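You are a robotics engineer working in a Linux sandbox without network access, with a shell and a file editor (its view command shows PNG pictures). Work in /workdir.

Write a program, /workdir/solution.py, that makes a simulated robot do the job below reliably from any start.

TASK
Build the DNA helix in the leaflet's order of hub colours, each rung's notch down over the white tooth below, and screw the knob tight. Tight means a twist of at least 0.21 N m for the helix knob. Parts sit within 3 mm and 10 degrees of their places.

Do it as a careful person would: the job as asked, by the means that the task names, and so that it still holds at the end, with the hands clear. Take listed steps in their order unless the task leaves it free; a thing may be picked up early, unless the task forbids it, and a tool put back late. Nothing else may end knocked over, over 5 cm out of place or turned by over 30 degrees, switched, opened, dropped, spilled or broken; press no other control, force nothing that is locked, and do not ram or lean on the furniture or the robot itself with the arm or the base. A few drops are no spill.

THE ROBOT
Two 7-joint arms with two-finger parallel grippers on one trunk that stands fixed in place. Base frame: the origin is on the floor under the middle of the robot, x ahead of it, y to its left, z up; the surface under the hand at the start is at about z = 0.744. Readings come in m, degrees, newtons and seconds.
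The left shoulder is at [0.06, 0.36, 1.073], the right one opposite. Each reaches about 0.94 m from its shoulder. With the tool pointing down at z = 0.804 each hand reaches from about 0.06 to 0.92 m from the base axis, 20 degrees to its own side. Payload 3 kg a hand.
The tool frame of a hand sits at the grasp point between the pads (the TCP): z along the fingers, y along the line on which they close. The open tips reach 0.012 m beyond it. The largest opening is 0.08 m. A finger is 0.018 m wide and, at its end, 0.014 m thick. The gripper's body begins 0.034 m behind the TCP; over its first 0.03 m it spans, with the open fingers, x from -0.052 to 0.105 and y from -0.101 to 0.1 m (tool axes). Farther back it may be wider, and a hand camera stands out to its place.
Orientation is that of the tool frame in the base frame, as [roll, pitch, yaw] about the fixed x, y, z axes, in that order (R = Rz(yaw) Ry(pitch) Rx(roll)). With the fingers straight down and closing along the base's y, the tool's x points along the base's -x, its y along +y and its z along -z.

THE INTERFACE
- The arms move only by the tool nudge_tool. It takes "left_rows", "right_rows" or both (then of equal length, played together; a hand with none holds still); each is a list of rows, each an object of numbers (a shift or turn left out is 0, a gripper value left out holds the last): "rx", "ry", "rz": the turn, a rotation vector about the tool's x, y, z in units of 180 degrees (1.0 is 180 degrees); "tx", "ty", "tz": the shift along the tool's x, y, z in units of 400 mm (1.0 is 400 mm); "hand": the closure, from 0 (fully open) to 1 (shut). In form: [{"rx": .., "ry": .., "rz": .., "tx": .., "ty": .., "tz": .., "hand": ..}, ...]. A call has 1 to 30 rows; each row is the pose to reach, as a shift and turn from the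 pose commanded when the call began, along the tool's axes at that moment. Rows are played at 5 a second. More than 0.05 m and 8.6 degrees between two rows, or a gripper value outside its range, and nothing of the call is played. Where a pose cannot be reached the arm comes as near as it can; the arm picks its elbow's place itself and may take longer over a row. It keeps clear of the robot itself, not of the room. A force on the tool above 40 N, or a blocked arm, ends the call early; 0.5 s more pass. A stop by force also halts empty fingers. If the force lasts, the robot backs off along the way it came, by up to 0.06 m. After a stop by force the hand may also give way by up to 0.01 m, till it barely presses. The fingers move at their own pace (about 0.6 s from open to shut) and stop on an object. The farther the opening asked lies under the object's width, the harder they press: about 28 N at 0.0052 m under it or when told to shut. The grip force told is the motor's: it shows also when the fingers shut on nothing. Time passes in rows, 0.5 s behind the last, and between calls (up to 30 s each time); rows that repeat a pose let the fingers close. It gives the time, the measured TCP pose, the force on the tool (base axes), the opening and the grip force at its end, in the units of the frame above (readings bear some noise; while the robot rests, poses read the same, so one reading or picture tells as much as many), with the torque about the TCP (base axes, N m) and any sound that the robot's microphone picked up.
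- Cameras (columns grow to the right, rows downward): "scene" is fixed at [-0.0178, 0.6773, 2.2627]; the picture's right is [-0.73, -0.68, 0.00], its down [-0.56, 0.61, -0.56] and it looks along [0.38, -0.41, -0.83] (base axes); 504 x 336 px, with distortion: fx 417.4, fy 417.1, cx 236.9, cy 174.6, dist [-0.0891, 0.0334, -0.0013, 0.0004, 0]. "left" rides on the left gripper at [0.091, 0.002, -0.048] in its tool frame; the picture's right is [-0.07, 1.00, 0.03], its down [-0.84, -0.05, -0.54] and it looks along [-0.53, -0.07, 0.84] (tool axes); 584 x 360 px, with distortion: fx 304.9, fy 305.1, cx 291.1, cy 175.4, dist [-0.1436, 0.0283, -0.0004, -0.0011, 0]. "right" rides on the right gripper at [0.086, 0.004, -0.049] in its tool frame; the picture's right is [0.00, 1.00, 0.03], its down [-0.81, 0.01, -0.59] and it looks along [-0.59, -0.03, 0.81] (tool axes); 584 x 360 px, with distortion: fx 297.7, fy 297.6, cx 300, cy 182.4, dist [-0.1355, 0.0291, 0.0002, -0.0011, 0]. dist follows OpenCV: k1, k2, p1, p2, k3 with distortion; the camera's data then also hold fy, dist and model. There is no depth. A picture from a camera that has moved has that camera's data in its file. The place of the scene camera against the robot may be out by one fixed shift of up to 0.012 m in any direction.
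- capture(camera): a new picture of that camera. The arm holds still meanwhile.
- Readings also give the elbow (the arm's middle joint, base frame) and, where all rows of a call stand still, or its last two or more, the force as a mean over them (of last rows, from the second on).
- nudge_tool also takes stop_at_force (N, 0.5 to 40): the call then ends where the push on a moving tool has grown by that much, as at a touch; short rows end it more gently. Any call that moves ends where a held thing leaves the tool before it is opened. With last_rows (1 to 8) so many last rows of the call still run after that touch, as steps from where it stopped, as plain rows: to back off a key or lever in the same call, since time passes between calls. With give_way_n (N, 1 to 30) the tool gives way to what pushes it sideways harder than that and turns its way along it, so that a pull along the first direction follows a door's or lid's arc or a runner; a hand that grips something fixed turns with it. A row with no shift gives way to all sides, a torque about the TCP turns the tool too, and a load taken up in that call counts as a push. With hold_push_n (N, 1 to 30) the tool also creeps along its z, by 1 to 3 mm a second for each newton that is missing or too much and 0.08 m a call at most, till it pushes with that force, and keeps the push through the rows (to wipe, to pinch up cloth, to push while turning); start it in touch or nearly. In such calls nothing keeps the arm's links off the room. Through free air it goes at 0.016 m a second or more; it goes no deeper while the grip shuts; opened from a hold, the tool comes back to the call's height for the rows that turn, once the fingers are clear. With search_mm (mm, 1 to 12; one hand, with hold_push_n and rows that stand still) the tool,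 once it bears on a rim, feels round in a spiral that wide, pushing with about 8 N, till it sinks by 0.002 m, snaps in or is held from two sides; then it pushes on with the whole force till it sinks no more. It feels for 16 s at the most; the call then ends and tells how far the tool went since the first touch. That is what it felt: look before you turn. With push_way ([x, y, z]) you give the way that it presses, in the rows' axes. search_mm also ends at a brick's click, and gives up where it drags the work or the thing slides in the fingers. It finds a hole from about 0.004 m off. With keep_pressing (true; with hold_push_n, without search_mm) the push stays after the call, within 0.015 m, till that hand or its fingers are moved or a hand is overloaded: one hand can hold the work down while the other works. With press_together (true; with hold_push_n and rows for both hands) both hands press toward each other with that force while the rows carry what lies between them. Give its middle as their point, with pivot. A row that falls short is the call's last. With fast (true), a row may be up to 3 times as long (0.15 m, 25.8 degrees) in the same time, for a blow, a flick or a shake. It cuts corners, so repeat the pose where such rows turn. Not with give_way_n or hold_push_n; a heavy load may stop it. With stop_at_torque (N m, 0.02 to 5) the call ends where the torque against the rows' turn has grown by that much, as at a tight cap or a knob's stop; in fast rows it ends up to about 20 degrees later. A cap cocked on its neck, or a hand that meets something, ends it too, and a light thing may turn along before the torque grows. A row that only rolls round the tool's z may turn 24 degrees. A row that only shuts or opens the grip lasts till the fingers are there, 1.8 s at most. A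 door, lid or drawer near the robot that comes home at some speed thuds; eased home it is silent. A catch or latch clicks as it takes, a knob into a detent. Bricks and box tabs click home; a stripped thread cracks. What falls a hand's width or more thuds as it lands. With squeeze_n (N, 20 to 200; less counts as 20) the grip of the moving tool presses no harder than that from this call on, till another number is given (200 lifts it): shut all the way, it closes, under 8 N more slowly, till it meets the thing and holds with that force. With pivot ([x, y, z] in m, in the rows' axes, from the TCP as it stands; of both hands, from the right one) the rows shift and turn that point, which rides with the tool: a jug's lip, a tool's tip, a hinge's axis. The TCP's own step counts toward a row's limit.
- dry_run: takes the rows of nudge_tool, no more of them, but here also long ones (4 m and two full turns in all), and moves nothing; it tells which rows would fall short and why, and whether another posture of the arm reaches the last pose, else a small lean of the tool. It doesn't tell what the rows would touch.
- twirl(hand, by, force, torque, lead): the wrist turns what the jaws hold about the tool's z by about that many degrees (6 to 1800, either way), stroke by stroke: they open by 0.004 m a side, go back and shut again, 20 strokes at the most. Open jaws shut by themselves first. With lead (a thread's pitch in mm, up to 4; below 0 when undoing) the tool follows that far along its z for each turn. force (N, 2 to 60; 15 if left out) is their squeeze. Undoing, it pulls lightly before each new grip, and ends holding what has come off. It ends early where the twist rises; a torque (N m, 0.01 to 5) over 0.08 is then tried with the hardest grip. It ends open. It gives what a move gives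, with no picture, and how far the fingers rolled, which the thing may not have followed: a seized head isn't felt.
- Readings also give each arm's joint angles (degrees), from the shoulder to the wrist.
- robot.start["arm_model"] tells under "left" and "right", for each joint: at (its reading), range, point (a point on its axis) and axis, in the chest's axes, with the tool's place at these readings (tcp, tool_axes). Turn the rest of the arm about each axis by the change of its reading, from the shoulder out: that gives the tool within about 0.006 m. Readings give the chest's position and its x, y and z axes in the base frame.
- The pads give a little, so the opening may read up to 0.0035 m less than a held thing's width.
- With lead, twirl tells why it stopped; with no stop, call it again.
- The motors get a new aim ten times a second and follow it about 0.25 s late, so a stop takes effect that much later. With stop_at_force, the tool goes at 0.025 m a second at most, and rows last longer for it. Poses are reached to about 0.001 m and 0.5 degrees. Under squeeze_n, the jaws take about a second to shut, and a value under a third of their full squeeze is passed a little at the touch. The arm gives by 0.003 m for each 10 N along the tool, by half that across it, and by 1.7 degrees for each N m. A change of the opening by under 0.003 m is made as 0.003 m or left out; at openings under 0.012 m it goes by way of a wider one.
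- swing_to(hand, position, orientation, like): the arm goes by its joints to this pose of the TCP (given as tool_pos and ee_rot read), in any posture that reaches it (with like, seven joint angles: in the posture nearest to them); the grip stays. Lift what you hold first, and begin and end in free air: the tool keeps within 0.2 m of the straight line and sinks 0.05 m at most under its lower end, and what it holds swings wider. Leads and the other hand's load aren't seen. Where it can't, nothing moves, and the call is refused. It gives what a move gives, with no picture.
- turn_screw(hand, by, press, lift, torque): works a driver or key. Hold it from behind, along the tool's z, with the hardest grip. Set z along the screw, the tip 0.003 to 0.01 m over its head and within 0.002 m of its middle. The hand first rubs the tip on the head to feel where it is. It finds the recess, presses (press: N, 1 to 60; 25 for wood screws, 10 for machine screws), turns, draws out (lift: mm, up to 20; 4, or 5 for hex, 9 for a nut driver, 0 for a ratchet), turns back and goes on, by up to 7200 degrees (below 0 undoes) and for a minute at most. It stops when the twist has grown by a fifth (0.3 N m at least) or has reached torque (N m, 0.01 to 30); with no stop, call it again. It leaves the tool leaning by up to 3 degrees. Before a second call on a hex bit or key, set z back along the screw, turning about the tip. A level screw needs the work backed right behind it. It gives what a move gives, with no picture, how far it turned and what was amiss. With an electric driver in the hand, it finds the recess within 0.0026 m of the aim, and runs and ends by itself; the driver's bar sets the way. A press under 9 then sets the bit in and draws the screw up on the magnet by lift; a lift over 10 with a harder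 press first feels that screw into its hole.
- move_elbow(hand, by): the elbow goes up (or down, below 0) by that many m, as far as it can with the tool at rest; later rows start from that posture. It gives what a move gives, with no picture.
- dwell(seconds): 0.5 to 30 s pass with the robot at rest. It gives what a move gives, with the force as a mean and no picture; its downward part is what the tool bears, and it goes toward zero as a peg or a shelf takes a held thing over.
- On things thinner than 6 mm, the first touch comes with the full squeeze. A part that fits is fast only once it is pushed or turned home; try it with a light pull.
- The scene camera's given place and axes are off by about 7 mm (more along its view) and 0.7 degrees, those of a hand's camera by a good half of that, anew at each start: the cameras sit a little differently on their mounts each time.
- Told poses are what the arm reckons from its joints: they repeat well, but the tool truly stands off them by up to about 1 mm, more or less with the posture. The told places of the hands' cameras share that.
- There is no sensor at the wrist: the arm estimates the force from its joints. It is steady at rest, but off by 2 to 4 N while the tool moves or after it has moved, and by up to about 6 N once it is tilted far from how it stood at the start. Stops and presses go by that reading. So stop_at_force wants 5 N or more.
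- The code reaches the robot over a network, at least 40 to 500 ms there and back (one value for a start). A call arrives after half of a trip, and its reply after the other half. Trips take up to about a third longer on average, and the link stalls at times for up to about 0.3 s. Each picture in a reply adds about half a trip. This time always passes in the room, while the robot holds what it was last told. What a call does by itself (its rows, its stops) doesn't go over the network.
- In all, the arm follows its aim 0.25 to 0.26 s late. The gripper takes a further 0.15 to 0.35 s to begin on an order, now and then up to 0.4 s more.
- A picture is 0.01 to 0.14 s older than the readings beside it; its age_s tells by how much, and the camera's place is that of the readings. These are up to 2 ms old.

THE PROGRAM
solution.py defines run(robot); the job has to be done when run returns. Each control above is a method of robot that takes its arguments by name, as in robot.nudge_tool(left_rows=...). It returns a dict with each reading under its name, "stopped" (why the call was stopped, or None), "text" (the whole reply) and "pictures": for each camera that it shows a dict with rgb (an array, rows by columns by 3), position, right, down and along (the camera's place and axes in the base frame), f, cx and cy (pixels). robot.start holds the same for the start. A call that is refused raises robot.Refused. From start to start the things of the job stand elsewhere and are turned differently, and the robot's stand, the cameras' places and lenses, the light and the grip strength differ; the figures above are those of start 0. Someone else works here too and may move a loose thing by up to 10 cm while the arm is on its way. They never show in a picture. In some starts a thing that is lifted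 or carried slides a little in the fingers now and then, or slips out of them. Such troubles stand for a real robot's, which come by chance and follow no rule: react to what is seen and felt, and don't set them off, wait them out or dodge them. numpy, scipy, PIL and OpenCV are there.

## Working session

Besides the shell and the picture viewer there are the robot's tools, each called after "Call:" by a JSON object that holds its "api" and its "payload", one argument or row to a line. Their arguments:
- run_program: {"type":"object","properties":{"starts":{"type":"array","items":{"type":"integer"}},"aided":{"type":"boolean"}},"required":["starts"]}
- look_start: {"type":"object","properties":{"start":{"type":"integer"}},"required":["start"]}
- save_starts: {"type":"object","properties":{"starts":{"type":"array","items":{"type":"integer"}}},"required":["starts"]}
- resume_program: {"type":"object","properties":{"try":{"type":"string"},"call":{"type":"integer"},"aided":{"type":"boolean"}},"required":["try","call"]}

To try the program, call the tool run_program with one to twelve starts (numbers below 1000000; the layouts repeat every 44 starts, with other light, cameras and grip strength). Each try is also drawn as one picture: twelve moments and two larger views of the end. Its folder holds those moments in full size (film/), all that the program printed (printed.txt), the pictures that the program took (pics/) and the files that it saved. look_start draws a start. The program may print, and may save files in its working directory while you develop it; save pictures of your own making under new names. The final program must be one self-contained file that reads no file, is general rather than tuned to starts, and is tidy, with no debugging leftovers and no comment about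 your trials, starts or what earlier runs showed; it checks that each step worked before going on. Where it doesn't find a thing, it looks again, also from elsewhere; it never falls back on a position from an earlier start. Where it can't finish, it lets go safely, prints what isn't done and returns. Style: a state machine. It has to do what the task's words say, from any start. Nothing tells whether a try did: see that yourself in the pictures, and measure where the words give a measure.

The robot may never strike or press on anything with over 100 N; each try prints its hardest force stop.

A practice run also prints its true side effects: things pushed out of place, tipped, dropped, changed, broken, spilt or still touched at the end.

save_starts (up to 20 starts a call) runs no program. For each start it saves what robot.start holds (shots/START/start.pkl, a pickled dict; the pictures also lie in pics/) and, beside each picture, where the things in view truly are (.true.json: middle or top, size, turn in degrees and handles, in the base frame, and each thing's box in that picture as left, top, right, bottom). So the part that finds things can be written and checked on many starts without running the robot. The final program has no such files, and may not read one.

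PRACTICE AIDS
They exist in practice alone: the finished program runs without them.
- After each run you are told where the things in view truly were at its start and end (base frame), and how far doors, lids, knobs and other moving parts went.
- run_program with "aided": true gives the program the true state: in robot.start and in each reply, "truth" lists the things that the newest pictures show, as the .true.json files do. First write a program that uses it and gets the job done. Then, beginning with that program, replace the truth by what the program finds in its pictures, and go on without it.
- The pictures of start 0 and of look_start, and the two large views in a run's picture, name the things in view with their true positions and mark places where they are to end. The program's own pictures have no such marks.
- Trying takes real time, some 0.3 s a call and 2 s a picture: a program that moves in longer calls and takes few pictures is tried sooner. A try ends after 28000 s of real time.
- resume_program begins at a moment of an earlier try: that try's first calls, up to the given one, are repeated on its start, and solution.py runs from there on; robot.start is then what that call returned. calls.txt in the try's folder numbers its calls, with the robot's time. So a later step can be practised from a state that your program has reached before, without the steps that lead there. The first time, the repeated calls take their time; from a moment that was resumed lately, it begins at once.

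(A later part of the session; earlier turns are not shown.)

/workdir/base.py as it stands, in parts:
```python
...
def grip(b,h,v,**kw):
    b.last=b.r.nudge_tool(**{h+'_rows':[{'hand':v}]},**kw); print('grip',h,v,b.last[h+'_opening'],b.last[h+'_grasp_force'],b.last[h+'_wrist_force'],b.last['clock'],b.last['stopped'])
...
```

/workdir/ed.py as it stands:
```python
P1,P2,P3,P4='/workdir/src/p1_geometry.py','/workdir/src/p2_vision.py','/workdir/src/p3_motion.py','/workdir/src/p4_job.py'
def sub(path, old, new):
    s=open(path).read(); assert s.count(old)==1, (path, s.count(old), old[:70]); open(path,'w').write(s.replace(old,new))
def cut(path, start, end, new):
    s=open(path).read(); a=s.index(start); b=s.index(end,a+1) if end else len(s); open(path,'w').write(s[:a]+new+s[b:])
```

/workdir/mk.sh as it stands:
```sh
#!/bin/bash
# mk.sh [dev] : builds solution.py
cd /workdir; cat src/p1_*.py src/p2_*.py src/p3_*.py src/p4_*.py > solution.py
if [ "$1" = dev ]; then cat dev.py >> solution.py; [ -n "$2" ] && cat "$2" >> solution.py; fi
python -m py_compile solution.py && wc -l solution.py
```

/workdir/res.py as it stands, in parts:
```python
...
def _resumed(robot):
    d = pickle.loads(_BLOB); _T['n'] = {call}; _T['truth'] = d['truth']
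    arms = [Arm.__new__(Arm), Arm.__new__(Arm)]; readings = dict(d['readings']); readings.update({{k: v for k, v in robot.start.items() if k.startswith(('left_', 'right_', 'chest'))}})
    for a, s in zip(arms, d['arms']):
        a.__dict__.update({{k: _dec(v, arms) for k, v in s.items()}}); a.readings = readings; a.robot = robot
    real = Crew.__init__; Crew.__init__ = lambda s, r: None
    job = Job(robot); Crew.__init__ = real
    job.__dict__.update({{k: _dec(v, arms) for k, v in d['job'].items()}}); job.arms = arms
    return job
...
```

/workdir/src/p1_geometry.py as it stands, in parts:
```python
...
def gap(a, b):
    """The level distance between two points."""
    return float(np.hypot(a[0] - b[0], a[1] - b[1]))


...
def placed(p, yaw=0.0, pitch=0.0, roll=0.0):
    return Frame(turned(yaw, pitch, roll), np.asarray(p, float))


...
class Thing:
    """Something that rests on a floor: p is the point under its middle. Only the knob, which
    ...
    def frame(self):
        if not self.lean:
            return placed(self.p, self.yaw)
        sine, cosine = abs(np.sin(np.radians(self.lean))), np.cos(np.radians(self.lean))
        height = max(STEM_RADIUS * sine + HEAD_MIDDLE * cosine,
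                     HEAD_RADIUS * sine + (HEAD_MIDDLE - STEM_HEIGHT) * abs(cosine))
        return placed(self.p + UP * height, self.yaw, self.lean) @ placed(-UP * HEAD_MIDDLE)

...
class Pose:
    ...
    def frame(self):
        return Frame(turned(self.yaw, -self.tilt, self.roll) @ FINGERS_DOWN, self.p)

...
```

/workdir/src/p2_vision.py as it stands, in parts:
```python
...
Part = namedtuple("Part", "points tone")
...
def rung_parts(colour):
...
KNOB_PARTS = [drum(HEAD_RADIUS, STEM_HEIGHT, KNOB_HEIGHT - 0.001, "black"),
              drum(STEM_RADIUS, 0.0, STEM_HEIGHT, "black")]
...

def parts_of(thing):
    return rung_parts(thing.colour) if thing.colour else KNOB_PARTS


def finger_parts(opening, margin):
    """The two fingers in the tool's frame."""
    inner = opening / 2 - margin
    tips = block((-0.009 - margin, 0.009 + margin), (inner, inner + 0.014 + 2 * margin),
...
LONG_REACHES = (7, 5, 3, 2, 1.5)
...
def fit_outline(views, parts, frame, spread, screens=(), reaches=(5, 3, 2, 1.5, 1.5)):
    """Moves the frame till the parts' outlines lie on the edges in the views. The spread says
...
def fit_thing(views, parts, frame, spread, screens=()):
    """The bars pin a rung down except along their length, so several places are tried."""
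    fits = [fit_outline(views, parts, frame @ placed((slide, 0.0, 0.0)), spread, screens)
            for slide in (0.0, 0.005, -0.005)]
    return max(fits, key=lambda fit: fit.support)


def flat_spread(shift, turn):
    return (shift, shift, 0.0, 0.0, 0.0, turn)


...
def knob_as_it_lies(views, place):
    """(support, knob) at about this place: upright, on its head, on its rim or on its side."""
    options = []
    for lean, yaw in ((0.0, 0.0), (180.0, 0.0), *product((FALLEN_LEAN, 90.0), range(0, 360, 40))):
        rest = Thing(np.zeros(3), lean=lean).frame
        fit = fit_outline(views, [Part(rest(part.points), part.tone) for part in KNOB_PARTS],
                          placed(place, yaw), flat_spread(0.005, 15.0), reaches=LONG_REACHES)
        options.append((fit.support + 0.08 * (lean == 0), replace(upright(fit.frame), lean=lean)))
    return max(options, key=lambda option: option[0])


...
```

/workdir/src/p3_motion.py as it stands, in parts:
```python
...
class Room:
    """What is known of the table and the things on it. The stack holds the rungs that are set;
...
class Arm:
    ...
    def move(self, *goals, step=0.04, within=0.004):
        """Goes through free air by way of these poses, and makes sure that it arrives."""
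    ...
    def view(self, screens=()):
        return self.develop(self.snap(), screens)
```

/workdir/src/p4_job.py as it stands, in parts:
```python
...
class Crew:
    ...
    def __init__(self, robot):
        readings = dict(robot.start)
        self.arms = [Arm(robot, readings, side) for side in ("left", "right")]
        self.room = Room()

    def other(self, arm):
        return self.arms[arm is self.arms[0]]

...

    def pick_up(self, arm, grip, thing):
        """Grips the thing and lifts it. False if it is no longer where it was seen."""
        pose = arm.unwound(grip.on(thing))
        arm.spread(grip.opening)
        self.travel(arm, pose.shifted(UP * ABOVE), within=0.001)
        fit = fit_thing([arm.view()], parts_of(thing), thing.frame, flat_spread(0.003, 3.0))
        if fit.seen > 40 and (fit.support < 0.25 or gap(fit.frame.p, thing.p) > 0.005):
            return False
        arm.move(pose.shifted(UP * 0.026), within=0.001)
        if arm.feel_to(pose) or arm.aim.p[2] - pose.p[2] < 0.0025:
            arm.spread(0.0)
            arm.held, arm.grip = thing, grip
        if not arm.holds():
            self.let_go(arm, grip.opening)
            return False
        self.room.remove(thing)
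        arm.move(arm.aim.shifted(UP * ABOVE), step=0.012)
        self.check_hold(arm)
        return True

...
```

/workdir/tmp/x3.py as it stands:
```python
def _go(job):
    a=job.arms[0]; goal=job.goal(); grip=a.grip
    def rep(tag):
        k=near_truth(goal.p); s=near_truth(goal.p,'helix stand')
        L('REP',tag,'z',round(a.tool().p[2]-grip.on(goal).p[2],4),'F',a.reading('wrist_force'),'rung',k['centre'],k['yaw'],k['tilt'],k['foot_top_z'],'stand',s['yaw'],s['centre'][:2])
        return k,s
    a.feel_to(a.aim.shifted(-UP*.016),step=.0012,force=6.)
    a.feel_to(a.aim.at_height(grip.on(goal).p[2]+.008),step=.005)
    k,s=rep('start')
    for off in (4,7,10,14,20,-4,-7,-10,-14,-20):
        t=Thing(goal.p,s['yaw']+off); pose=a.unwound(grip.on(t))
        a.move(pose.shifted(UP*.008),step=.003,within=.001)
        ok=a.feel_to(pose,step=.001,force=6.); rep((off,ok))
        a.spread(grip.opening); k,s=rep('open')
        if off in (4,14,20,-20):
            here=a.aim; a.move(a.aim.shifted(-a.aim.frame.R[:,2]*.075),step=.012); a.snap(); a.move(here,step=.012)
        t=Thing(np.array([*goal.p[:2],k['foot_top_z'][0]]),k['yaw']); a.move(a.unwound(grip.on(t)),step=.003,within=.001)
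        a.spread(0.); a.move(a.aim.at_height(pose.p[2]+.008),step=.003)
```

```bash
cd /workdir && cat src/p3_motion.py
```

```text
# ---------------------------------------------------------------------------- the room
class Trouble(Exception):
    """A step did not work."""


class Stuck(Trouble):
    """An arm touches nothing, but its joints do not get it to its aim."""


def cloud(xs, ys, zs, pad):
    return [(*point, pad) for point in product(xs, ys, zs)]


@lru_cache
def hand_cloud(opening):
    """Points of the hand in the tool's frame, each with the room that it wants around it.
    Only the first TIP_POINTS may come near the floor."""
    def fingers(xs, depths, zs, pad):
        return cloud(xs, np.outer((-1, 1), opening / 2 + np.array(depths)).ravel(), zs, pad)

    return np.array(
        fingers(np.linspace(-0.009, 0.009, 5), np.linspace(0, 0.014, 4), (0.012, 0.006, 0), 0.001)
        + fingers((-0.009, 0, 0.009), (0, 0.009, 0.018), (-0.008, -0.016), 0.002)
        + fingers((-0.01, 0.01), (0, 0.013, 0.026), (-0.028,), 0.004)
        + cloud((-0.022, 0, 0.022), np.linspace(-0.09, 0.09, 11), (-0.044, -0.07, -0.1), 0.012)
        + cloud((-0.046,), (-0.01, 0, 0.01), (-0.05, -0.075), 0.008)
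        + cloud((0.079,), (-0.016, -0.005, 0.005, 0.016), (-0.034,), 0.004)
        + cloud((0.092,), (-0.016, -0.005, 0.005, 0.016), (-0.047,), 0.004)
        + cloud((0.105,), (-0.016, -0.005, 0.005, 0.016), (-0.06,), 0.004)
        + [(0.075, 0, -0.07, 0.018), (0.05, 0, -0.09, 0.018),
           (0, 0, -0.14, 0.06), (0, 0, -0.21, 0.075)])


TIP_POINTS = 120
RUNG_CLOUD = np.array(cloud(np.linspace(-0.05, 0.05, 7), (-0.011, 0.011), (0.008,), 0.008))
KNOB_CLOUD = np.array([(0.0, 0.0, 0.012, 0.016)])
Solid = namedtuple("Solid", "frame half rounding")


def cloud_of(thing):
    return RUNG_CLOUD if thing.colour else KNOB_CLOUD


def post(foot, radius, height):
    return Solid(placed(foot), (radius, radius, height), radius)


def rung_solids(rung):
    frame = rung.frame
    return [post(rung.p, HUB_RADIUS, HUB_HEIGHT + TOOTH_HEIGHT),
            Solid(frame, (CAP_ORBIT, 0.006, 0.012), 0.0),
            *(Solid(frame @ placed((side * CAP_ORBIT, 0.0, 0.0)), (0.005, CAP_HALF, 0.015), 0.003)
              for side in (-1, 1))]


def tray_solids(tray):
    long, wide = TRAY_HALF
    walls = [((side * (long - TRAY_WALL / 2), 0.0, 0.0), (TRAY_WALL / 2, wide, TRAY_RIM))
             for side in (-1, 1)]
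    walls += [((0.0, side * (wide - TRAY_WALL / 2), 0.0), (long, TRAY_WALL / 2, TRAY_RIM))
              for side in (-1, 1)]
    return [Solid(tray.frame @ placed(middle), half, 0.0) for middle, half in walls]


class Obstacles:
    """Boxes with rounded upright edges, over a floor."""

    def __init__(self, solids, floor):
        self.floor = floor
        self.axes = np.array([solid.frame.R for solid in solids])
        self.middles = np.array([solid.frame.p for solid in solids])
        self.halves = np.array([solid.half for solid in solids])
        self.roundings = np.array([solid.rounding for solid in solids])

    def distance(self, points):
        """From each point to the nearest box, up to 0.12."""
        middle = points.mean(axis=0)
        spans = np.linalg.norm(self.halves, axis=1) + np.linalg.norm(points - middle, axis=1).max()
        near = np.linalg.norm(self.middles - middle, axis=1) < spans + 0.12
        rounding = self.roundings[near, None]
        out = np.abs((points - self.middles[near, None]) @ self.axes[near]) - self.halves[near, None]
        x, y, z = out[..., 0] + rounding, out[..., 1] + rounding, out[..., 2]
        level = np.hypot(np.maximum(x, 0), np.maximum(y, 0)) - rounding
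        return np.hypot(np.maximum(level, 0), np.maximum(z, 0)).min(axis=0, initial=0.12)

    def around(self, thing):
        """The distances from the points of a lying thing to the nearest box."""
        return self.distance(thing.frame(cloud_of(thing)[:, :3]))

    def clearance(self, arm, pose, opening, load=None):
        """The room that the arm and its load (a cloud in the tool's frame) have to spare."""
        hand, forearm = hand_cloud(round(opening, 3)), arm.forearm(pose)
        spots = hand if load is None else np.vstack([hand, load])
        points = pose.frame(spots[:, :3])
        return min(np.min(self.distance(points) - spots[:, 3]),
                   np.min(self.distance(forearm[:, :3]) - forearm[:, 3]),
                   np.min((points[:, 2] - self.floor - spots[:, 3])[TIP_POINTS:len(hand)]))


@dataclass
class Room:
    """What is known of the table and the things on it. The stack holds the rungs that are set;
    rod_taken says that one more part is, or may be, on the rod."""
    table: float = 0.744
    stand: Thing = None
    sheet: Frame = None
    knob: Thing = None
    trays: list = field(default_factory=list)
    rungs: list = field(default_factory=list)
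    stack: list = field(default_factory=list)
    rod_taken: bool = False

    def patch(self):
        """The middle and the half sizes of the part of the table that the arms can reach."""
        return np.array([0.65, -0.08, self.table]), 0.33, 0.66

    def ground(self, p):
        """The point of the table or of a tray's floor under p."""
        inside = any(np.all(np.abs(tray.frame.inverse()(p)[:2]) < TRAY_HALF) for tray in self.trays)
        return np.array([p[0], p[1], self.table + TRAY_FLOOR * inside])

    def seat(self, level):
        """The point on the rod's axis where the rung of this level rests."""
        return self.stand.p + UP * (COLLAR_TOP + HUB_HEIGHT * level)

    def stack_top(self):
        return COLLAR_TOP + HUB_HEIGHT * len(self.stack) + 0.025 * self.rod_taken

    def stack_parts(self):
        return [drum(RUNG_HALF, COLLAR_TOP, self.stack_top())] if self.stack else []

    def is_free(self, p, margin):
        """Whether p lies off the stand and this far from the middle lines of the known rungs."""
        spines = [rung.frame(np.linspace((-0.04, 0, 0), (0.04, 0, 0), 9)) for rung in self.rungs]
        return (gap(p, self.stand.p) > BASE_RADIUS
                and all(gap(p, point) > margin for spine in spines for point in spine))

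    def add(self, thing):
        if thing.colour:
            self.rungs.append(thing)
        else:
            self.knob = thing

    def remove(self, thing):
        if thing.colour:
            self.rungs.remove(thing)
        else:
            self.knob = None

    def screens(self):
        """What stands up from the table and may hide, or be mistaken for, a loose thing."""
        parts = []
        if self.sheet:
            sheet = block((0.0,), np.linspace(-0.5, 0.5, 9) * SHEET_WIDTH, np.linspace(-0.28, 0.01, 7))
            parts += moved([sheet], self.sheet @ placed(np.zeros(3), 0.0, SHEET_LEAN))
        return parts + moved(self.stack_parts(), self.stand.frame)

    def obstacles(self, without=None):
        """All that the hands must keep off, but for one thing. Of the stand, the base and the
        bare rod always count."""
        if self.stand is None:
            everything = Solid(placed((0.8, 0.0, self.table)), (0.4, 1.0, 0.28), 0.0)
            return Obstacles([everything], self.table)
        # Until the leaflet is found, all the room behind the stand counts as taken.
        sheet = self.sheet or placed(self.stand.p + (0.2, 0.0, HEADER_HEIGHT))
        width = SHEET_WIDTH / 2 + 0.015 if self.sheet else 0.6
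        slope = sheet @ placed(np.zeros(3), 0.0, SHEET_LEAN) @ placed((0.094, 0.0, -0.175))
        solids = [Solid(slope, (0.1, width, 0.2), 0.0),
                  Solid(sheet @ placed((0.33, 0.0, 0.0)), (0.3, 1.5, 1.5), 0.0),
                  post(self.stand.p, BASE_RADIUS + 0.002, 0.017)]
        if without is self.stand:
            solids.append(post(self.stand.p, ROD_RADIUS, ROD_TOP))
        else:
            solids += [post(self.stand.p, HUB_RADIUS, COLLAR_TOP + TOOTH_HEIGHT),
                       post(self.stand.p, 0.012, ROD_TOP + 0.003)]
        if without is not self.stand and (self.stack or self.rod_taken):
            solids.append(post(self.stand.p, RUNG_HALF + 0.003, self.stack_top()))
        if self.knob not in (None, without):
            solids.append(post(self.knob.p, KNOB_RADIUS + 0.001, KNOB_HEIGHT))
        solids += [solid for rung in self.rungs if rung is not without
                   for solid in rung_solids(rung)]
        solids += [solid for tray in self.trays for solid in tray_solids(tray)]
        return Obstacles(solids, self.table + 0.002)


# ---------------------------------------------------------------------------- grips
@dataclass(frozen=True, eq=False)
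class Grip:
    """A way to hold a thing: the TCP's pose in the thing's frame, how wide the fingers come
    down, what the opening reads once they hold, and how much it is disliked."""
    local: Pose
    opening: float
    width: float
    cost: float = 0.0

    def on(self, thing):
        return Pose(thing.frame(self.local.p), thing.yaw + self.local.yaw,
                    self.local.tilt - thing.lean)

    def load(self, thing):
        """The held thing's cloud in the tool's frame."""
        spots = cloud_of(thing)
        return np.column_stack([self.local.frame.inverse()(spots[:, :3]), spots[:, 3]])


def pinch(spot, yaw, tilt, tips=0.0013):
    """The pose that has the fingers' lowest corners this high and their ends around the spot."""
    sine, cosine = np.sin(np.radians(tilt)), np.cos(np.radians(tilt))
    height = tips + 0.012 * cosine + 0.009 * abs(sine)
    return Pose(spot - heading(yaw) * 0.0095 * sine + UP * height, yaw, tilt)


# The rod passes the hand only if it holds a bar and leans well away from the hub.
THREADING_GRIPS = [Grip(pinch(-0.0312 * heading(yaw), yaw, 27.0), 0.026, 0.0114)
                   for yaw in (0.0, 180.0)]
SCREWING_GRIP = Grip(pinch(np.zeros(3), 0.0, 0.0, 0.0065), 0.05, 0.031)
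TILTS = (0.0, 8.0, 14.0, 20.0, 27.0, -15.0, -27.0)
RIGHTING_TILTS = (-25.0, 20.0, -35.0, 10.0, -15.0, 0.0, 27.0, -45.0, -53.0)


@lru_cache
def carrying_grips(is_rung):
    """Grips that will do to bring a thing to a better place, the best liked first."""
    grips = []
    if not is_rung:
        for tilt, tips, opening in product((*TILTS, 35.0, -38.0), (0.0055, 0.0142), (0.05, 0.041)):
            cost = abs(tilt) / 30 + (opening < 0.05) / 2 + (tips > 0.01) * (1 + abs(tilt) / 10)
            grips.append(Grip(pinch(np.zeros(3), 0.0, tilt, tips), opening, 0.031, cost))
        return sorted(grips, key=lambda grip: grip.cost)
    for side, yaw, tilt in product((-1, 1), (0.0, 180.0), TILTS):
        lean = abs(tilt) / 60
        for opening, aside, cost in ((0.028, 0, 0.0), (0.021, 0, 0.3), (0.018, 0, 0.7),
                                     (0.018, 0.001, 0.9), (0.018, -0.001, 0.9)):
            spot = np.array([side * 0.0312, aside, 0.0])
            grips.append(Grip(pinch(spot, yaw, tilt), opening, 0.0114, cost + lean))
        grips += [Grip(pinch(np.zeros(3), yaw + side * skew, tilt), 0.042, 0.031, 2.0 + lean)
                  for skew in (12.0, 28.0)]
        for end, (opening, cost) in product((1, -1), ((0.024, 1.0), (0.018, 1.4))):
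            # A cap rises towards its anticlockwise end, which is the easier one to hold.
            spot = side * np.array([CAP_ORBIT - 0.0005, end * 0.018, 0.0])
            grips.append(Grip(pinch(spot, yaw + 90.0, tilt), opening, 0.008,
                              cost + lean + (end < 0) * (1.2 + 6 * lean)))
    return sorted(grips, key=lambda grip: grip.cost)


def righting_grip(knob, tilt):
    """The grip on the two sides of a fallen knob's head, with the hand at this tilt."""
    spot = knob.p + UP * (0.0165 if knob.lean == 180 else 0.021)
    return Grip(Pose(knob.frame.inverse()(spot), 0.0, tilt + knob.lean), 0.045, 0.031)


def touches(thing):
    """Ways to set the shut fingers on the thing's top, the most upright first."""
    spots = [(0.0, KNOB_HEIGHT)]
    if thing.colour:
        spots = [(0.0, HUB_HEIGHT), (0.0312, BAR_HIGH), (-0.0312, BAR_HIGH)]
    return [Grip(pinch(np.array([x, 0.0, 0.0]) + heading(yaw) * 0.00017 * tilt, yaw, tilt, top), 0.0, 0.0)
            for (x, top), tilt, yaw in product(spots, (0.0, 15.0, 27.0, 35.0, -35.0, 42.0, -50.0),
                                               np.arange(0.0, 360.0, 15.0))]


# ---------------------------------------------------------------------------- the arms
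OPEN = 0.08
UPPER_ARM, LOWER_ARM = 0.327, 0.393
MOST_BEND, MOST_TWIST = 13.0, 138.0
HAND_BALLS = np.array([(0, -0.06, -0.07, 0.055), (0, 0, -0.07, 0.06), (0, 0.06, -0.07, 0.055),
                       (0, -0.035, -0.01, 0.035), (0, 0.035, -0.01, 0.035),
                       (0.085, 0, -0.055, 0.035), (0, 0, -0.14, 0.06), (0, 0, -0.22, 0.07)])
# How far from the wrist towards the elbow, how far to the left, and the radius.
FOREARM_BALLS = np.array([(0.0, 0.0, 0.075), (0.0, 0.08, 0.075), (0.06, 0.085, 0.065),
                          (0.12, 0.07, 0.065), (0.18, 0.03, 0.075), (0.25, 0.0, 0.08),
                          (0.32, 0.0, 0.08), (0.39, 0.0, 0.08)])


class Arm:
    """One arm with its hand and camera. The readings are shared with the other arm."""

    def __init__(self, robot, readings, side):
        self.robot, self.readings, self.side = robot, readings, side
        self.sign = 1 if side == "left" else -1
        self.shoulder = np.array([0.06, 0.36 * self.sign, readings["chest position"][2]])
        self.aim = Pose(np.zeros(3), 0.0)
        self.resume()
        self.opening = OPEN
        self.held = self.grip = None
        picture = robot.capture(camera=side)["pictures"][side]
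        self.mount = self.tool().inverse() @ told_frame(picture)
        self.cast = np.ones(3)
        self.fix = placed(np.zeros(3))

    def reading(self, name):
        return np.array(self.readings[f"{self.side}_{name}"], float)

    def call(self, control, **arguments):
        """Runs a control, keeps its readings, and tells why it stopped, if it did."""
        try:
            reply = getattr(self.robot, control)(**arguments)
        except self.robot.Refused as refusal:
            raise Trouble(f"the {self.side} arm refused {control}: {refusal}") from refusal
        self.readings.update(reply)
        return reply["stopped"]

    def tool(self):
        return placed(self.reading("tool_pos"), *self.reading("ee_rot")[::-1])

    def resume(self):
        """Takes the measured pose as the commanded one."""
        self.aim = Pose.of(self.tool(), self.aim.yaw)

    def miss(self, pose):
        """How far the tool is off this pose, a degree counting as 1.5 mm."""
        error = pose.frame.inverse() @ self.tool()
        return max(np.linalg.norm(error.p),
                   0.0015 * np.degrees(Rotation.from_matrix(error.R).magnitude()))

    # ---- reach
    def wrist(self, pose):
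        along = pose.frame.R[:, 2]
        flange = pose.p - 0.207 * along
        inward = self.shoulder - flange
        return flange + 0.088 * unit(inward - along * (inward @ along))

    def twist(self, pose):
        """How far the last joint is from the middle of its travel."""
        return pose.yaw - bearing(pose.p - self.shoulder) + 45.0 * self.sign

    def limb(self, pose):
        """The wrist's place and the direction from there to the elbow, with the elbow up."""
        wrist = self.wrist(pose)
        way = unit(wrist - self.shoulder)
        stretch = min(np.linalg.norm(wrist - self.shoulder), 0.719)
        along = (stretch ** 2 + UPPER_ARM ** 2 - LOWER_ARM ** 2) / (2 * stretch)
        rise = np.sqrt(max(UPPER_ARM ** 2 - along ** 2, 0.0))
        return wrist, unit(self.shoulder + way * along + unit(UP - way * way[2]) * rise - wrist)

    def spare_reach(self, pose):
        """How far the arm is from its limits: stretched out, folded up, or the wrist bent back
        or twisted to its stop. A degree counts as 4 mm."""
        wrist, back = self.limb(pose)
        stretch = np.linalg.norm(wrist - self.shoulder)
        plane = np.array([-UP, unit((wrist - self.shoulder) * (1, 1, 0))])
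        bend = bearing(plane @ pose.frame.R[:, 2]) - bearing(plane @ -back)
        return min(0.717 - stretch, stretch - 0.25,
                   0.004 * (MOST_BEND - bend), 0.004 * (MOST_TWIST - abs(self.twist(pose))))

    def reaches(self, pose, spare):
        return self.spare_reach(pose) >= spare

    def unwound(self, pose):
        """The same pose with its yaw counted so that the last joint can follow."""
        twist = self.twist(pose)
        return replace(pose, yaw=pose.yaw + wrap(twist) - twist)

    def forearm(self, pose):
        """Balls (x, y, z, radius) that cover the wrist and the forearm, with the elbow up."""
        wrist, back = self.limb(pose)
        left = unit(np.cross(pose.frame.R[:, 2], back))
        return np.column_stack([wrist + FOREARM_BALLS[:, :2] @ (back, left), FOREARM_BALLS[:, 2]])

    def bulk(self, pose):
        hand = np.column_stack([pose.frame(HAND_BALLS[:, :3]), HAND_BALLS[:, 3]])
        return np.vstack([hand, self.forearm(pose)])

    def apart(self, pose, other, other_pose=None):
        """The gap between this arm at that pose and the other arm."""
        mine, theirs = self.bulk(pose)[:, None], other.bulk(other_pose or other.aim)
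        spans = np.linalg.norm(mine[..., :3] - theirs[:, :3], axis=2)
        return np.min(spans - mine[..., 3] - theirs[:, 3])

    # ---- moving
    def play(self, poses, closure=None, **options):
        """Plays poses as rows, and tells why the robot stopped, if it did."""
        for first in range(0, len(poses), 30):
            rows = []
            for pose in poses[first:first + 30]:
                step = self.aim.frame.inverse() @ pose.frame
                turn = Rotation.from_matrix(step.R).as_rotvec() / np.pi
                rows.append(dict(zip(("tx", "ty", "tz", "rx", "ry", "rz"),
                                     map(float, (*step.p / 0.4, *turn)))))
                if closure is not None:
                    rows[-1]["hand"] = closure
            stopped = self.call("nudge_tool", **{f"{self.side}_rows": rows}, **options)
            self.aim = poses[first + len(rows) - 1]
            if stopped:
                self.resume()
                return stopped
        return None

    def move(self, *goals, step=0.04, within=0.004):
        """Goes through free air by way of these poses, and makes sure that it arrives."""
        for _ in range(3):
            poses = [self.aim]
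            for goal in goals:
                poses += poses[-1].towards(goal, step, 7.5)
            stopped = self.play(poses[1:] + poses[-1:])
            if stopped:
                raise Trouble(f"the {self.side} arm was stopped: {stopped}")
            if self.miss(goals[-1]) > within:
                self.play([self.aim] * 2)
            if self.miss(goals[-1]) <= within:
                return
            self.raise_elbow()
            self.resume()
            goals = goals[-1:]
        if self.miss(goals[-1]) > within + 0.002:
            raise Stuck(f"the {self.side} arm does not get to {goals[-1].p.round(3)}")

    def raise_elbow(self):
        """Left to itself, the elbow wanders aside move by move, till a joint meets its stop."""
        if abs(self.reading("joint angles")[2]) > 28.0:
            self.call("move_elbow", hand=self.side, by=0.3)

    def untangle(self, goal):
        """Swings a wound-up arm to the goal in a plain posture. This needs room all round."""
        joints = self.reading("joint angles")
        if max(abs(joints[2]), abs(joints[4])) > 60.0 or self.miss(goal) > 0.02:
            turn = -self.sign * bearing(goal.p - self.shoulder)
            angles = Rotation.from_matrix(goal.frame.R).as_euler("xyz", degrees=True)
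            self.call("swing_to", hand=self.side, position=goal.p.tolist(),
                      orientation=angles.tolist(), like=[turn, -30.0, 0.0, 150.0, 0.0, 60.0, turn])
            self.aim = goal
            self.resume()

    def feel_to(self, goal, step=0.003, force=8.0):
        """Creeps to the goal. False if something is in the way. The force reading wanders, so
        a stop counts only if the hand gets no farther when it tries again."""
        for _ in range(6):
            before = self.aim.p
            if not self.play(self.aim.towards(goal, step, 1.5) + [goal], stop_at_force=force):
                return True
            if np.linalg.norm(self.aim.p - before) < 0.002:
                break
            step = min(step, 0.001)
        return False

    def spread(self, opening):
        """Sets the fingers to this opening; 0 grips. Returns what the opening then reads."""
        self.opening = opening
        self.play([self.aim], closure=1.0 - opening / OPEN)
        self.play([self.aim], closure=1.0 - opening / OPEN)
        return float(self.reading("opening"))

    def holds(self):
        return self.held is not None and abs(self.reading("opening") - self.grip.width) < 0.0035

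    def held_frame(self):
        return self.tool() @ self.grip.local.frame.inverse()

    def load(self):
        return None if self.held is None else self.grip.load(self.held)

    # ---- seeing
    def facing(self, target, distance, yaw, tilt):
        """The pose from which the camera has the target a little short of its picture's middle."""
        axes = Pose(np.zeros(3), yaw, tilt).frame.R
        sight = axes @ self.mount.R @ unit(np.array([0.0, -0.05, 1.0]))
        return self.unwound(Pose(target - sight * distance - axes @ self.mount.p, yaw, tilt))

    def fingers(self, margin):
        return moved(finger_parts(float(self.reading("opening")), margin), self.tool())

    def snap(self):
        """A picture, with the fingers' places in it."""
        self.play([self.aim])
        picture = self.robot.capture(camera=self.side)["pictures"][self.side]
        return picture, self.fingers(0.006)

    def develop(self, shot, screens=()):
        picture, fingers = shot
        return View(picture, told_frame(picture) @ self.fix, self.cast, [*fingers, *screens])

    def view(self, screens=()):
        return self.develop(self.snap(), screens)
```

```bash
cd /workdir && cat > tmp/e.py <<'EOF'
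import sys; sys.path.insert(0,'/workdir')
from ed import *
sub(P2,'''def parts_of(thing):
    return rung_parts(thing.colour) if thing.colour else KNOB_PARTS
''','''def parts_of(thing):
    """The thing's parts in the level frame at its place."""
    if thing.colour:
        return rung_parts(thing.colour)
    rest = Thing(np.zeros(3), lean=thing.lean).frame
    return [Part(rest(part.points), part.tone) for part in KNOB_PARTS]
''')
sub(P2,'''        rest = Thing(np.zeros(3), lean=lean).frame
        fit = fit_outline(views, [Part(rest(part.points), part.tone) for part in KNOB_PARTS],
                          placed(place, yaw), flat_spread(0.005, 15.0), reaches=LONG_REACHES)
''','''        fit = fit_outline(views, parts_of(Thing(place, lean=lean)), placed(place, yaw),
                          flat_spread(0.005, 15.0), reaches=LONG_REACHES)
''')
sub(P4,'''        self.room = Room()

''','''        self.room = Room()
        self.missed_at = []

''')
sub(P4,'''    def pick_up(self, arm, grip, thing):
''','''    def still_there(self, arm, thing):
        """A last look before the grip. A thing that such a look has missed, and that was then
        found in the same place, is taken on trust."""
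        if any(gap(thing.p, place) < 0.003 for place in self.missed_at):
            return True
        fit = fit_thing([arm.view()], parts_of(thing), placed(thing.p, thing.yaw),
                        flat_spread(0.003, 3.0))
        if fit.seen > 40 and (fit.support < 0.25 or gap(fit.frame.p, thing.p) > 0.005):
            self.missed_at.append(thing.p)
            return False
        return True

    def pick_up(self, arm, grip, thing):
''')
sub(P4,'''        fit = fit_thing([arm.view()], parts_of(thing), thing.frame, flat_spread(0.003, 3.0))
        if fit.seen > 40 and (fit.support < 0.25 or gap(fit.frame.p, thing.p) > 0.005):
            return False
        arm.move(pose''','''        if not self.still_there(arm, thing):
            return False
        arm.move(pose''')
EOF
python tmp/e.py; cat dev.py; cat tmp/x2.py; ls runs/028_start42*/ | head -30
```

```text
# ======================= development logging only (never part of the final file)
import pickle, time, traceback, inspect, builtins
np.set_printoptions(precision=4, suppress=True, linewidth=200)
_log = open('log.txt', 'w'); _T = {'truth': [], 'n': 0, 'job': None, 'clock': 0, 'state': ''}
def L(*a):
    _log.write(f"[{_T['n']} {_T['clock']:.0f}s] " + ' '.join(str(x) for x in a) + '\n'); _log.flush()
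def print(*a):
    e = __import__('sys').exc_info()[1]
    if e and not isinstance(e, Trouble): L('EXC', traceback.format_exc())
    L('PRINT', *a); builtins.print(f"[{_T['n']}]", *a)
def near_truth(p, name='helix rung'):
    T = [t for t in _T['truth'] if t['name'] == name]
    return min(T, key=lambda t: np.linalg.norm(np.array(t['centre']) - p - UP * .009)) if T else None
def brief(t): return None if t is None else f"{t['centre']} yaw {t['yaw']} tilt {t['tilt']} z {t['foot_top_z']}"
class Spy:
    def __init__(s, r): s.r = r; s.start = r.start; s.Refused = r.Refused
    def __getattr__(s, name):
        def f(**k):
            rep = getattr(s.r, name)(**k); _T['n'] += 1
            if rep.get('truth'):
                old = {(t['name'], tuple(t['centre'])) for t in _T['truth']}
                _T['truth'] = rep['truth']
            _T['clock'] = rep.get('clock', _T['clock'])
            if name == 'capture':
                _T['pic'] = _T.get('pic', 0) + 1; L('  capture', k['camera'], _T['pic'])
                if _T['job']:
                    d = _plain(_T['job']); d.update(pic=rep['pictures'][k['camera']], hand=k['camera'], state=_T['state'], who=[f.function for f in inspect.stack()[1:9]])
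                    pickle.dump(d, open(f"cap_{_T['n']:04d}_{_T['state']}_{k['camera']}.pkl", 'wb'))
            else:
                h = k.get('hand') or ('left' if 'left_rows' in k else 'right')
                o = {a: b for a, b in k.items() if not a.endswith('rows')}
                L('   ', name[:5], h[0], len(k.get(h + '_rows', [])), o, rep[h + '_tool_pos'], rep[h + '_ee_rot'], 'F', rep[h + '_wrist_force'], 'T', rep[h + '_torque'], 'op', rep[h + '_opening'], 'J', [round(x) for x in rep[h + '_joint angles']], ('STOP ' + rep['stopped'][:90]) if rep['stopped'] else '', [(t['yaw']) for n in ('helix knob', 'helix stand') for t in _T['truth'] if t['name'] == n] if _T['state'] == 'tighten' else '')
                extra = [l for l in rep['text'].split('\n') if l and not l.startswith(('left', 'right', 'clock', 'chest', 'truth'))]
                if extra and (name != 'nudge_tool' or any(w in rep['text'] for w in ('sound', 'short', 'heard', 'sank'))): L('     TEXT', ' | '.join(extra)[:500])
            return rep
        return f
def spy_on(owner, name, after):
    real = owner[name] if isinstance(owner, dict) else getattr(owner, name)
    def f(*a, **k):
        r = real(*a, **k)
        try: after(r, *a, **k)
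        except Exception: L('logfail', name, traceback.format_exc(limit=2))
        return r
    if isinstance(owner, dict): owner[name] = f
    else: setattr(owner, name, f)
def _state(name):
    real = getattr(Job, name)
    def f(self):
        _T['job'] = self; _T['state'] = name; L('STATE', name, 'level', len(self.room.stack))
        try: pickle.dump(_plain(self), open(f"st_{_T['n']:04d}_{name}.pkl", 'wb'))
        except Exception: L('nopickle', traceback.format_exc(limit=1))
        return real(self)
    setattr(Job, name, f)
def _enc(v):
    if isinstance(v, State): return ('State', v.name)
    if isinstance(v, Arm): return ('Arm', v.side)
    if isinstance(v, Frame): return ('Frame', v.R, v.p)
    if isinstance(v, Pose): return ('Pose', v.p, v.yaw, v.tilt, v.roll)
    if isinstance(v, Thing): return ('Thing', {k: _enc(x) for k, x in v.__dict__.items()})
    if isinstance(v, Grip): return ('Grip', {k: _enc(x) for k, x in v.__dict__.items()})
    if isinstance(v, Room): return ('Room', {k: _enc(x) for k, x in v.__dict__.items()})
    if isinstance(v, list): return [_enc(x) for x in v]
    return v
def _plain(job):
    return {'job': {k: _enc(v) for k, v in job.__dict__.items() if k not in ('arms', 'survey_shots')},
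            'arms': [{k: _enc(v) for k, v in a.__dict__.items() if k not in ('robot', 'readings')} for a in job.arms],
            'readings': {k: v for k, v in job.arms[0].readings.items() if k.startswith(('left_', 'right_', 'chest'))}, 'truth': _T['truth']}
for _s in State:
    if hasattr(Job, _s.name.lower()): _state(_s.name.lower())
G = globals()
def _stock(r, job, shots):
    R = job.room
    L('stock', r, len(R.rungs), 'rungs', len(R.trays), 'trays; stand', R.stand and R.stand.p, 'knob', R.knob and R.knob.p, 'true', brief(near_truth(np.zeros(3), 'helix knob')))
spy_on(Job, 'take_stock', _stock)
spy_on(Job, 'feel_table', lambda r, job, arm: L('table', arm.side, round(r, 4), brief(near_truth(np.zeros(3), 'helix stand'))))
spy_on(G, 'fit_mounts', lambda r, s: L('mount', r and [f.p for f in r], Counter(x[0] for x in s)))
spy_on(G, 'read_header', lambda r, *a: L('header', r and (''.join(c[0] for c in r[0]), r[1].p)))
spy_on(G, 'find_tooth', lambda r, v, foot: L('tooth', r, len(v), foot, brief(near_truth(foot, 'helix stand'))))
spy_on(G, 'rod_offset', lambda r, *a: L('rod', r[0], r[1] if r[1] is None else round(r[1] * 1000, 2)))
spy_on(Job, 'look_closely', lambda r, job, t: L('close', r.colour, r.p, round(r.yaw, 1), 'true', brief(near_truth(r.p, 'helix rung' if r.colour else 'helix knob'))))
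spy_on(Job, 'pick_up', lambda r, job, arm, g, t: L('pick', r, arm.side, 'w', g.width, 'tilt', g.local.tilt, 'op', g.opening, 'cost', round(g.cost, 2), 'true', brief(near_truth(t.p + UP * .05, 'helix rung' if t.colour else 'helix knob'))))
def _fit(r, views, parts, frame, spread, screens=()):
    who = inspect.stack()[2].function
    if who != 'find_rungs':
        d = frame.inverse() @ r.frame
        L('fit', who, 'd', (d.p * 1000).round(1), Rotation.from_matrix(d.R).as_rotvec(degrees=True).round(1), 'sup', round(r.support, 2), r.seen, '| at', r.frame.p, round(bearing(r.frame.R[:, 0]), 1), 'true', brief(near_truth(r.frame.p, 'helix knob' if parts is KNOB_PARTS else 'helix rung')))
spy_on(G, 'fit_thing', _fit)
spy_on(G, 'find_threaded', lambda r, v, g, f: L('found_threaded', r, bar_match(v, g.p + UP * BAR_HIGH, g.colour).max()))
def _thr(r, views, goal, foot):
    d = goal.frame.inverse() @ r.frame
    L('threaded', goal.colour, len(views), round(r.support, 2), r.seen, d and ((d.p * 1000).round(1), Rotation.from_matrix(d.R).as_rotvec(degrees=True).round(1)), 'true', brief(near_truth(goal.p)), 'goal yaw', round(wrap(goal.yaw), 1))
spy_on(G, 'fit_threaded', _thr)
def _lost(r, arm):
    if arm.held is not None and not r and not _T.get('lost'): _T['lost'] = 1; L('LOST', arm.held.name, arm.reading('opening'))
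    if r: _T['lost'] = 0
spy_on(Arm, 'holds', _lost)
def _odd(r, job, shots):
    for t in _T['truth']:
        if t['name'] in ('helix rung', 'helix knob', 'helix stand') and t['tilt']: L('ODD', t['name'], brief(t))
spy_on(Job, 'take_stock', _odd)
spy_on(Job, 'tighten', lambda r, job: L('twist', job.twists, brief(near_truth(np.zeros(3), 'helix knob')), brief(near_truth(np.zeros(3), 'helix stand'))))
spy_on(Job, 'run_down', lambda r, job: L('rundown', brief(near_truth(np.zeros(3), 'helix knob')), brief(near_truth(np.zeros(3), 'helix stand'))))
spy_on(Job, 'check_knob', lambda r, job: L('knobgap', round(job.knob_gap * 1000, 2), r, brief(near_truth(np.zeros(3), 'helix knob'))))
spy_on(Job, 'feel_in', lambda r, job, st, d, sp, n: L('feel_in', n, r, (turned(st.yaw).T @ (job.placer.aim.p - st.p) / sp)[:2].round()))
_run = run
def run(robot):
    t0 = time.process_time()
    try: _run(Spy(robot))
    except Exception: L(traceback.format_exc()); builtins.print(traceback.format_exc()[-150:])
    L('END cpu', round(time.process_time() - t0)); builtins.print('calls', _T['n'], 'clock', _T['clock'])
def _go(job):
    drops = [(0, 0.03), (0, 0.0), (-75, 0.0), (-75, 0.04), (25, 0.04), (-85, -0.04)]
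    def fling(self):
        arm = self.placer
        if not drops: return State.DONE
        tilt, speed = drops.pop(0)
        spot = self.bare_spots()[0]
        pose = arm.unwound(Pose(spot + UP * 0.085, bearing(spot - arm.shoulder) + (110 * -arm.sign if tilt < 0 else 0), tilt))
        arm.move(arm.aim.shifted(UP * .05)); arm.move(pose.at_height(arm.aim.p[2]), pose)
        way = heading(pose.yaw) * speed
        if speed:
            arm.move(pose.shifted(-2 * way))
            arm.play([pose.shifted(k * way) for k in (-1, 0, 1)], closure=0.3)
        arm.spread(0.06); arm.held = arm.grip = None
        arm.play([arm.aim] * 6); arm.view(); L('DROP', tilt, speed)
        return State.RECOVER
    Job.align = fling
    job.patience = 300
    job.run(State.FETCH)
spy_on(G, 'knob_as_it_lies', lambda r, v, p: L('lies', len(v), round(r[0], 2), r[1].lean, round(r[1].yaw), r[1].p, brief(near_truth(p, 'helix knob'))))
spy_on(Job, 'plan_righting', lambda r, j, k: L('righting', r and (r.arm.side, r.grip.on(r.thing).tilt, r.grip.on(r.target).tilt, r.target.lean)))
calls.txt
cap_0687_fetch_right.pkl
cap_0690_fetch_right.pkl
cap_0694_fetch_right.pkl
cap_0699_fetch_right.pkl
cap_0713_fetch_right.pkl
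cap_0720_survey_left.pkl
cap_0724_survey_left.pkl
cap_0729_survey_right.pkl
cap_0732_survey_right.pkl
cap_0735_fetch_right.pkl
cap_0739_fetch_right.pkl
cap_0743_fetch_right.pkl
cap_0749_fetch_right.pkl
cap_0761_fetch_right.pkl
cap_0768_survey_left.pkl
cap_0772_survey_left.pkl
cap_0777_survey_right.pkl
cap_0780_survey_right.pkl
cap_0783_fetch_left.pkl
cap_0786_fetch_left.pkl
cap_0790_fetch_left.pkl
cap_0798_fetch_left.pkl
cap_0814_fetch_right.pkl
cap_0818_fetch_right.pkl
cap_0822_fetch_right.pkl
cap_0827_fetch_right.pkl
cap_0835_survey_left.pkl
cap_0838_survey_left.pkl
cap_0843_survey_right.pkl
```

```bash
cd /workdir && sed -i "s/    job = Job(robot); Crew.__init__ = real/    job = Job(robot); Crew.__init__ = real; job.missed_at = []/" res.py && grep -n "missed_at" res.py && cat off.py | head -60 && sed -e 's/drops = \[.*\]/drops = [(-75, 0.0), (25, 0.04)]/' -e 's/job.patience = 300/job.patience = 45/' tmp/x2.py > tmp/x3.py && sed -i "s/'helix knob' if parts is KNOB_PARTS/'helix knob' if len(parts) == 2/" dev.py && python res.py 028_start42 809 fetch tmp/x3.py
```

```text
15:    job = Job(robot); Crew.__init__ = real; job.missed_at = []
# offline: rebuild a Job from a pickled state
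exec(open('/workdir/vt.py').read())
def _dec(v, arms=None):
    if isinstance(v, list): return [_dec(x, arms) for x in v]
    if isinstance(v, tuple) and v and isinstance(v[0], str):
        k = v[0]
        if k == 'Arm': return arms[v[1] == 'right']
        if k == 'State': return State[v[1]]
        if k == 'Frame': return Frame(v[1], v[2])
        if k == 'Pose': return Pose(*v[1:])
        if k in ('Thing', 'Grip', 'Room'): return globals()[k](**{a: _dec(b, arms) for a, b in v[1].items()})
    return v
def load_job(path):
    d = pickle.load(open(path, 'rb'))
    job = Job.__new__(Job); arms = [Arm.__new__(Arm), Arm.__new__(Arm)]
    for a, s in zip(arms, d['arms']):
        a.__dict__.update({k: _dec(v, arms) for k, v in s.items()}); a.readings = d['readings']
    job.__dict__.update({k: _dec(v, arms) for k, v in d['job'].items()}); job.arms = arms; job.truth = d['truth']
    return job
from PIL import Image
def load_shot(job, path, opening=0.08):
    pic = json.load(open(path[:-4] + '.json')); pic['rgb'] = np.array(Image.open(path).convert('RGB'))
    arm = job.arms['right' in os.path.basename(path)]
    tool = told_frame(pic) @ arm.mount.inverse()
    return arm, (pic, moved(finger_parts(opening, 0.006), tool))
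def load_view(job, path, screens=(), opening=0.08):
    arm, shot = load_shot(job, path, opening); return arm.develop(shot, screens)

def load_cap(path):
    job = load_job(path); d = pickle.load(open(path, 'rb'))
    arm = job.arms[d['hand'] == 'right']; job.who = d['who']; job.n = int(os.path.basename(path)[4:8])
    shot = (d['pic'], moved(finger_parts(float(arm.reading('opening')), 0.006), arm.tool()))
    return job, arm, shot
def caps(run, pat='*'): return sorted(glob.glob(f'/workdir/runs/{run}/cap_*_{pat}.pkl'))
def near_truth(job, p, name='helix rung'):
    T = [t for t in job.truth if t['name'] == name]
    return min(T, key=lambda t: np.linalg.norm(np.array(t['centre']) - p - UP * .009)) if T else None
2268 solution.py
028_start42 809
```

Call:
{"api": "resume_program", "payload": {
  "try": "028_start42",
  "call": 809,
  "aided": true
}}

```text
start 42: the program ran to its end; ended at 1679 s after 217 calls; force stops 0; side effects: helix knob is still touched; picture: runs/029_start42/film.png
truly, at the start (base frame, m): helix stand middle [0.741, -0.053, 0.835], turned -71.0 degrees; helix rung middle [0.831, -0.192, 0.753], turned 112.0 degrees; helix rung middle [0.781, 0.16, 0.753], turned 87.0 degrees; helix rung middle [0.742, 0.322, 0.753], turned 91.0 degrees; helix rung middle [0.713, -0.395, 0.753], turned -97.0 degrees; helix rung middle [0.812, 0.297, 0.753], turned 109.0 degrees; helix rung middle [0.627, 0.333, 0.749], turned -95.0 degrees; helix rung middle [0.755, -0.215, 0.753], turned -86.0 degrees; helix rung middle [0.68, -0.254, 0.753], turned -83.0 degrees; helix rung middle [0.78, -0.357, 0.753], turned -109.0 degrees; helix rung middle [0.715, 0.154, 0.753], turned 67.0 degrees; helix knob middle [0.911, -0.262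, 0.75], turned -8.0 degrees; left rung tray middle [0.79, 0.217, 0.748], turned -102.0 degrees; right rung tray middle [0.768, -0.296, 0.748], turned -81.0 degrees
truly, at the end (base frame, m): helix stand middle [0.741, -0.053, 0.835], turned -71.0 degrees; helix rung middle [0.741, -0.054, 0.85], turned 109.0 degrees; helix rung middle [0.742, -0.053, 0.88], turned -179.0 degrees; helix rung middle [0.741, -0.053, 0.805], turned 1.0 degrees; helix rung middle [0.741, -0.053, 0.91], turned -107.0 degrees; helix rung middle [0.741, -0.053, 0.835], turned 73.0 degrees; helix rung middle [0.741, -0.053, 0.775], turned -71.0 degrees; helix rung middle [0.741, -0.053, 0.865], turned 145.0 degrees; helix rung middle [0.741, -0.053, 0.79], turned -35.0 degrees; helix rung middle [0.741, -0.054, 0.895], turned -143.0 degrees; helix rung middle [0.741, -0.053, 0.82], turned 37.0 degrees; helix knob middle [0.542, 0.095, 0.801], turned -128.0 degrees; left rung tray middle [0.79, 0.217, 0.748], turned -102.0 degrees
calls 1026 clock 1679.2
```

```bash
cd /workdir; grep -E "PRINT|lies|righting|DROP|pick|fit " runs/029_start42/log.txt | cut -c1-190 | head -50
```

```text
[822 1348s] lies 3 0.68 90.0 -45 [ 0.5145 -0.1071  0.7404] [0.512, -0.105, 0.755] yaw 43.0 tilt 84 z [0.733, 0.777]
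[822 1348s] righting ('right', -53.0, np.float64(27.0), np.float64(10.0))
[829 1359s] fit still_there d [-0.2  0.3  0. ] [0.  0.  0.1] sup 0.55 74 | at [ 0.5146 -0.1068  0.7404] -45.4 true [0.512, -0.105, 0.755] yaw 43.0 tilt 84 z [0.733, 0.777]
[834 1368s] pick True right w 0.031 tilt 37.0 op 0.045 cost 0.0 true [0.511, -0.105, 0.805] yaw 43.0 tilt 84 z [0.784, 0.827]
[854 1404s] lies 3 0.85 0.0 -3 [0.5733 0.0059 0.7404] [0.574, 0.006, 0.75] yaw 103.0 tilt 0 z [0.74, 0.761]
[861 1416s] fit still_there d [-0.3 -0.1  0. ] [ 0.  0. -0.] sup 0.91 123 | at [0.5734 0.0055 0.7404] 80.0 true [0.574, 0.006, 0.75] yaw 103.0 tilt 0 z [0.74, 0.761]
[868 1427s] pick True right w 0.031 tilt 0.0 op 0.05 cost 0.0 true [0.573, 0.006, 0.8] yaw 102.0 tilt 0 z [0.789, 0.81]
[875 1438s] DROP -75 0.0
[906 1484s] lies 3 0.75 90.0 138 [ 0.5175 -0.0189  0.7404] [0.52, -0.022, 0.755] yaw 51.0 tilt 84 z [0.733, 0.777]
[906 1484s] righting ('right', -53.0, np.float64(27.0), np.float64(10.0))
[912 1494s] fit still_there d [-2.3  0.1  0. ] [0.  0.  1.2] sup 0.65 81 | at [ 0.5192 -0.0205  0.7404] 139.0 true [0.52, -0.022, 0.755] yaw 51.0 tilt 84 z [0.733, 0.777]
[917 1503s] pick True right w 0.031 tilt 37.0 op 0.045 cost 0.0 true [0.52, -0.022, 0.805] yaw 50.0 tilt 85 z [0.783, 0.827]
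[937 1539s] lies 3 0.95 0.0 -6 [ 0.5171 -0.1463  0.7404] [0.517, -0.147, 0.75] yaw -94.0 tilt 0 z [0.74, 0.761]
[942 1545s] fit still_there d [-0.2 -0.1  0. ] [0.  0.  0.1] sup 0.89 123 | at [ 0.5171 -0.1466  0.7404] 80.1 true [0.517, -0.147, 0.75] yaw -94.0 tilt 0 z [0.74, 0.761]
[947 1553s] pick True right w 0.031 tilt 0.0 op 0.05 cost 0.0 true [0.517, -0.147, 0.8] yaw -94.0 tilt 0 z [0.789, 0.81]
[956 1566s] DROP 25 0.04
[986 1608s] lies 3 0.75 44.0 -77 [ 0.5846 -0.0166  0.7404] [0.584, -0.015, 0.753] yaw -148.0 tilt 44 z [0.73, 0.775]
[986 1608s] righting ('right', -15.0, np.float64(-49.0), np.float64(-10.0))
[992 1617s] fit still_there d [-0.3  0.1  0. ] [ 0.  0. -1.] sup 0.67 114 | at [ 0.5845 -0.0169  0.7404] 102.5 true [0.584, -0.015, 0.753] yaw -148.0 tilt 44 z [0.73, 0.775]
[997 1626s] pick True right w 0.031 tilt -59.0 op 0.045 cost 0.0 true [0.584, -0.015, 0.803] yaw -148.0 tilt 44 z [0.781, 0.825]
[1014 1658s] lies 3 0.81 0.0 -2 [0.5422 0.0945 0.7404] [0.543, 0.094, 0.75] yaw -128.0 tilt 0 z [0.74, 0.761]
[1021 1670s] fit still_there d [-0.  -0.5  0. ] [ 0.   0.  -0.2] sup 0.9 122 | at [0.5427 0.0944 0.7404] 79.8 true [0.543, 0.094, 0.75] yaw -128.0 tilt 0 z [0.74, 0.761]
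[1026 1679s] pick True right w 0.031 tilt 0.0 op 0.05 cost 0.0 true [0.542, 0.095, 0.801] yaw -128.0 tilt 0 z [0.79, 0.811]
```

```bash
cd /workdir && cp -r src tmp/src_v5 && ./mk.sh dev && cat lg.py
```

```text
2224 solution.py
# lg.py RUN...: short digest of dev logs
import sys,re,glob
for d in sorted(sum([glob.glob(f'/workdir/runs/{r}*') for r in sys.argv[1:]],[])):
    out=[]
    for l in open(d+'/log.txt'):
        m=re.match(r'\[(\d+) \d+s\] +(.*)',l)
        if not m: continue
        n,t=m.groups()
        if t.startswith('feel_in') and not re.search(r'True \[ ?-?0\. +-?0\.\]',t): out.append(f'{n}:'+t[8:].replace('True ','').replace('.','').replace('  ',' '))
        elif t.startswith(('LOST','EXC','logfail')): out.append(f'{n}:'+t[:60])
        elif t.startswith('ODD') and (not out or t[4:30] not in out[-1]): out.append(f'{n}:'+t[:70])
        elif t.startswith('knobgap'): out.append('gap'+t.split()[1])
        elif t.startswith(('twist','rundown')):
            y=[float(x) for x in re.findall(r'yaw (\S+)',t)]; tw=re.findall(r'0\.\d\d',t[:t.index(']')])
            out.append((f'tw{tw[-1] if tw else 0}' if t[0]=='t' else 'run')+(f'({(y[0]-y[1])%360:.0f},{y[1]:.0f})' if len(y)==2 else ''))
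        elif 'TEXT' in t and re.search('sound|heard',t): out.append(f'{n}:'+t[5:70])
        elif t.startswith('END'): out.append(t[4:])
    print(d.split('_')[-1],' '.join(out)[:900])
```

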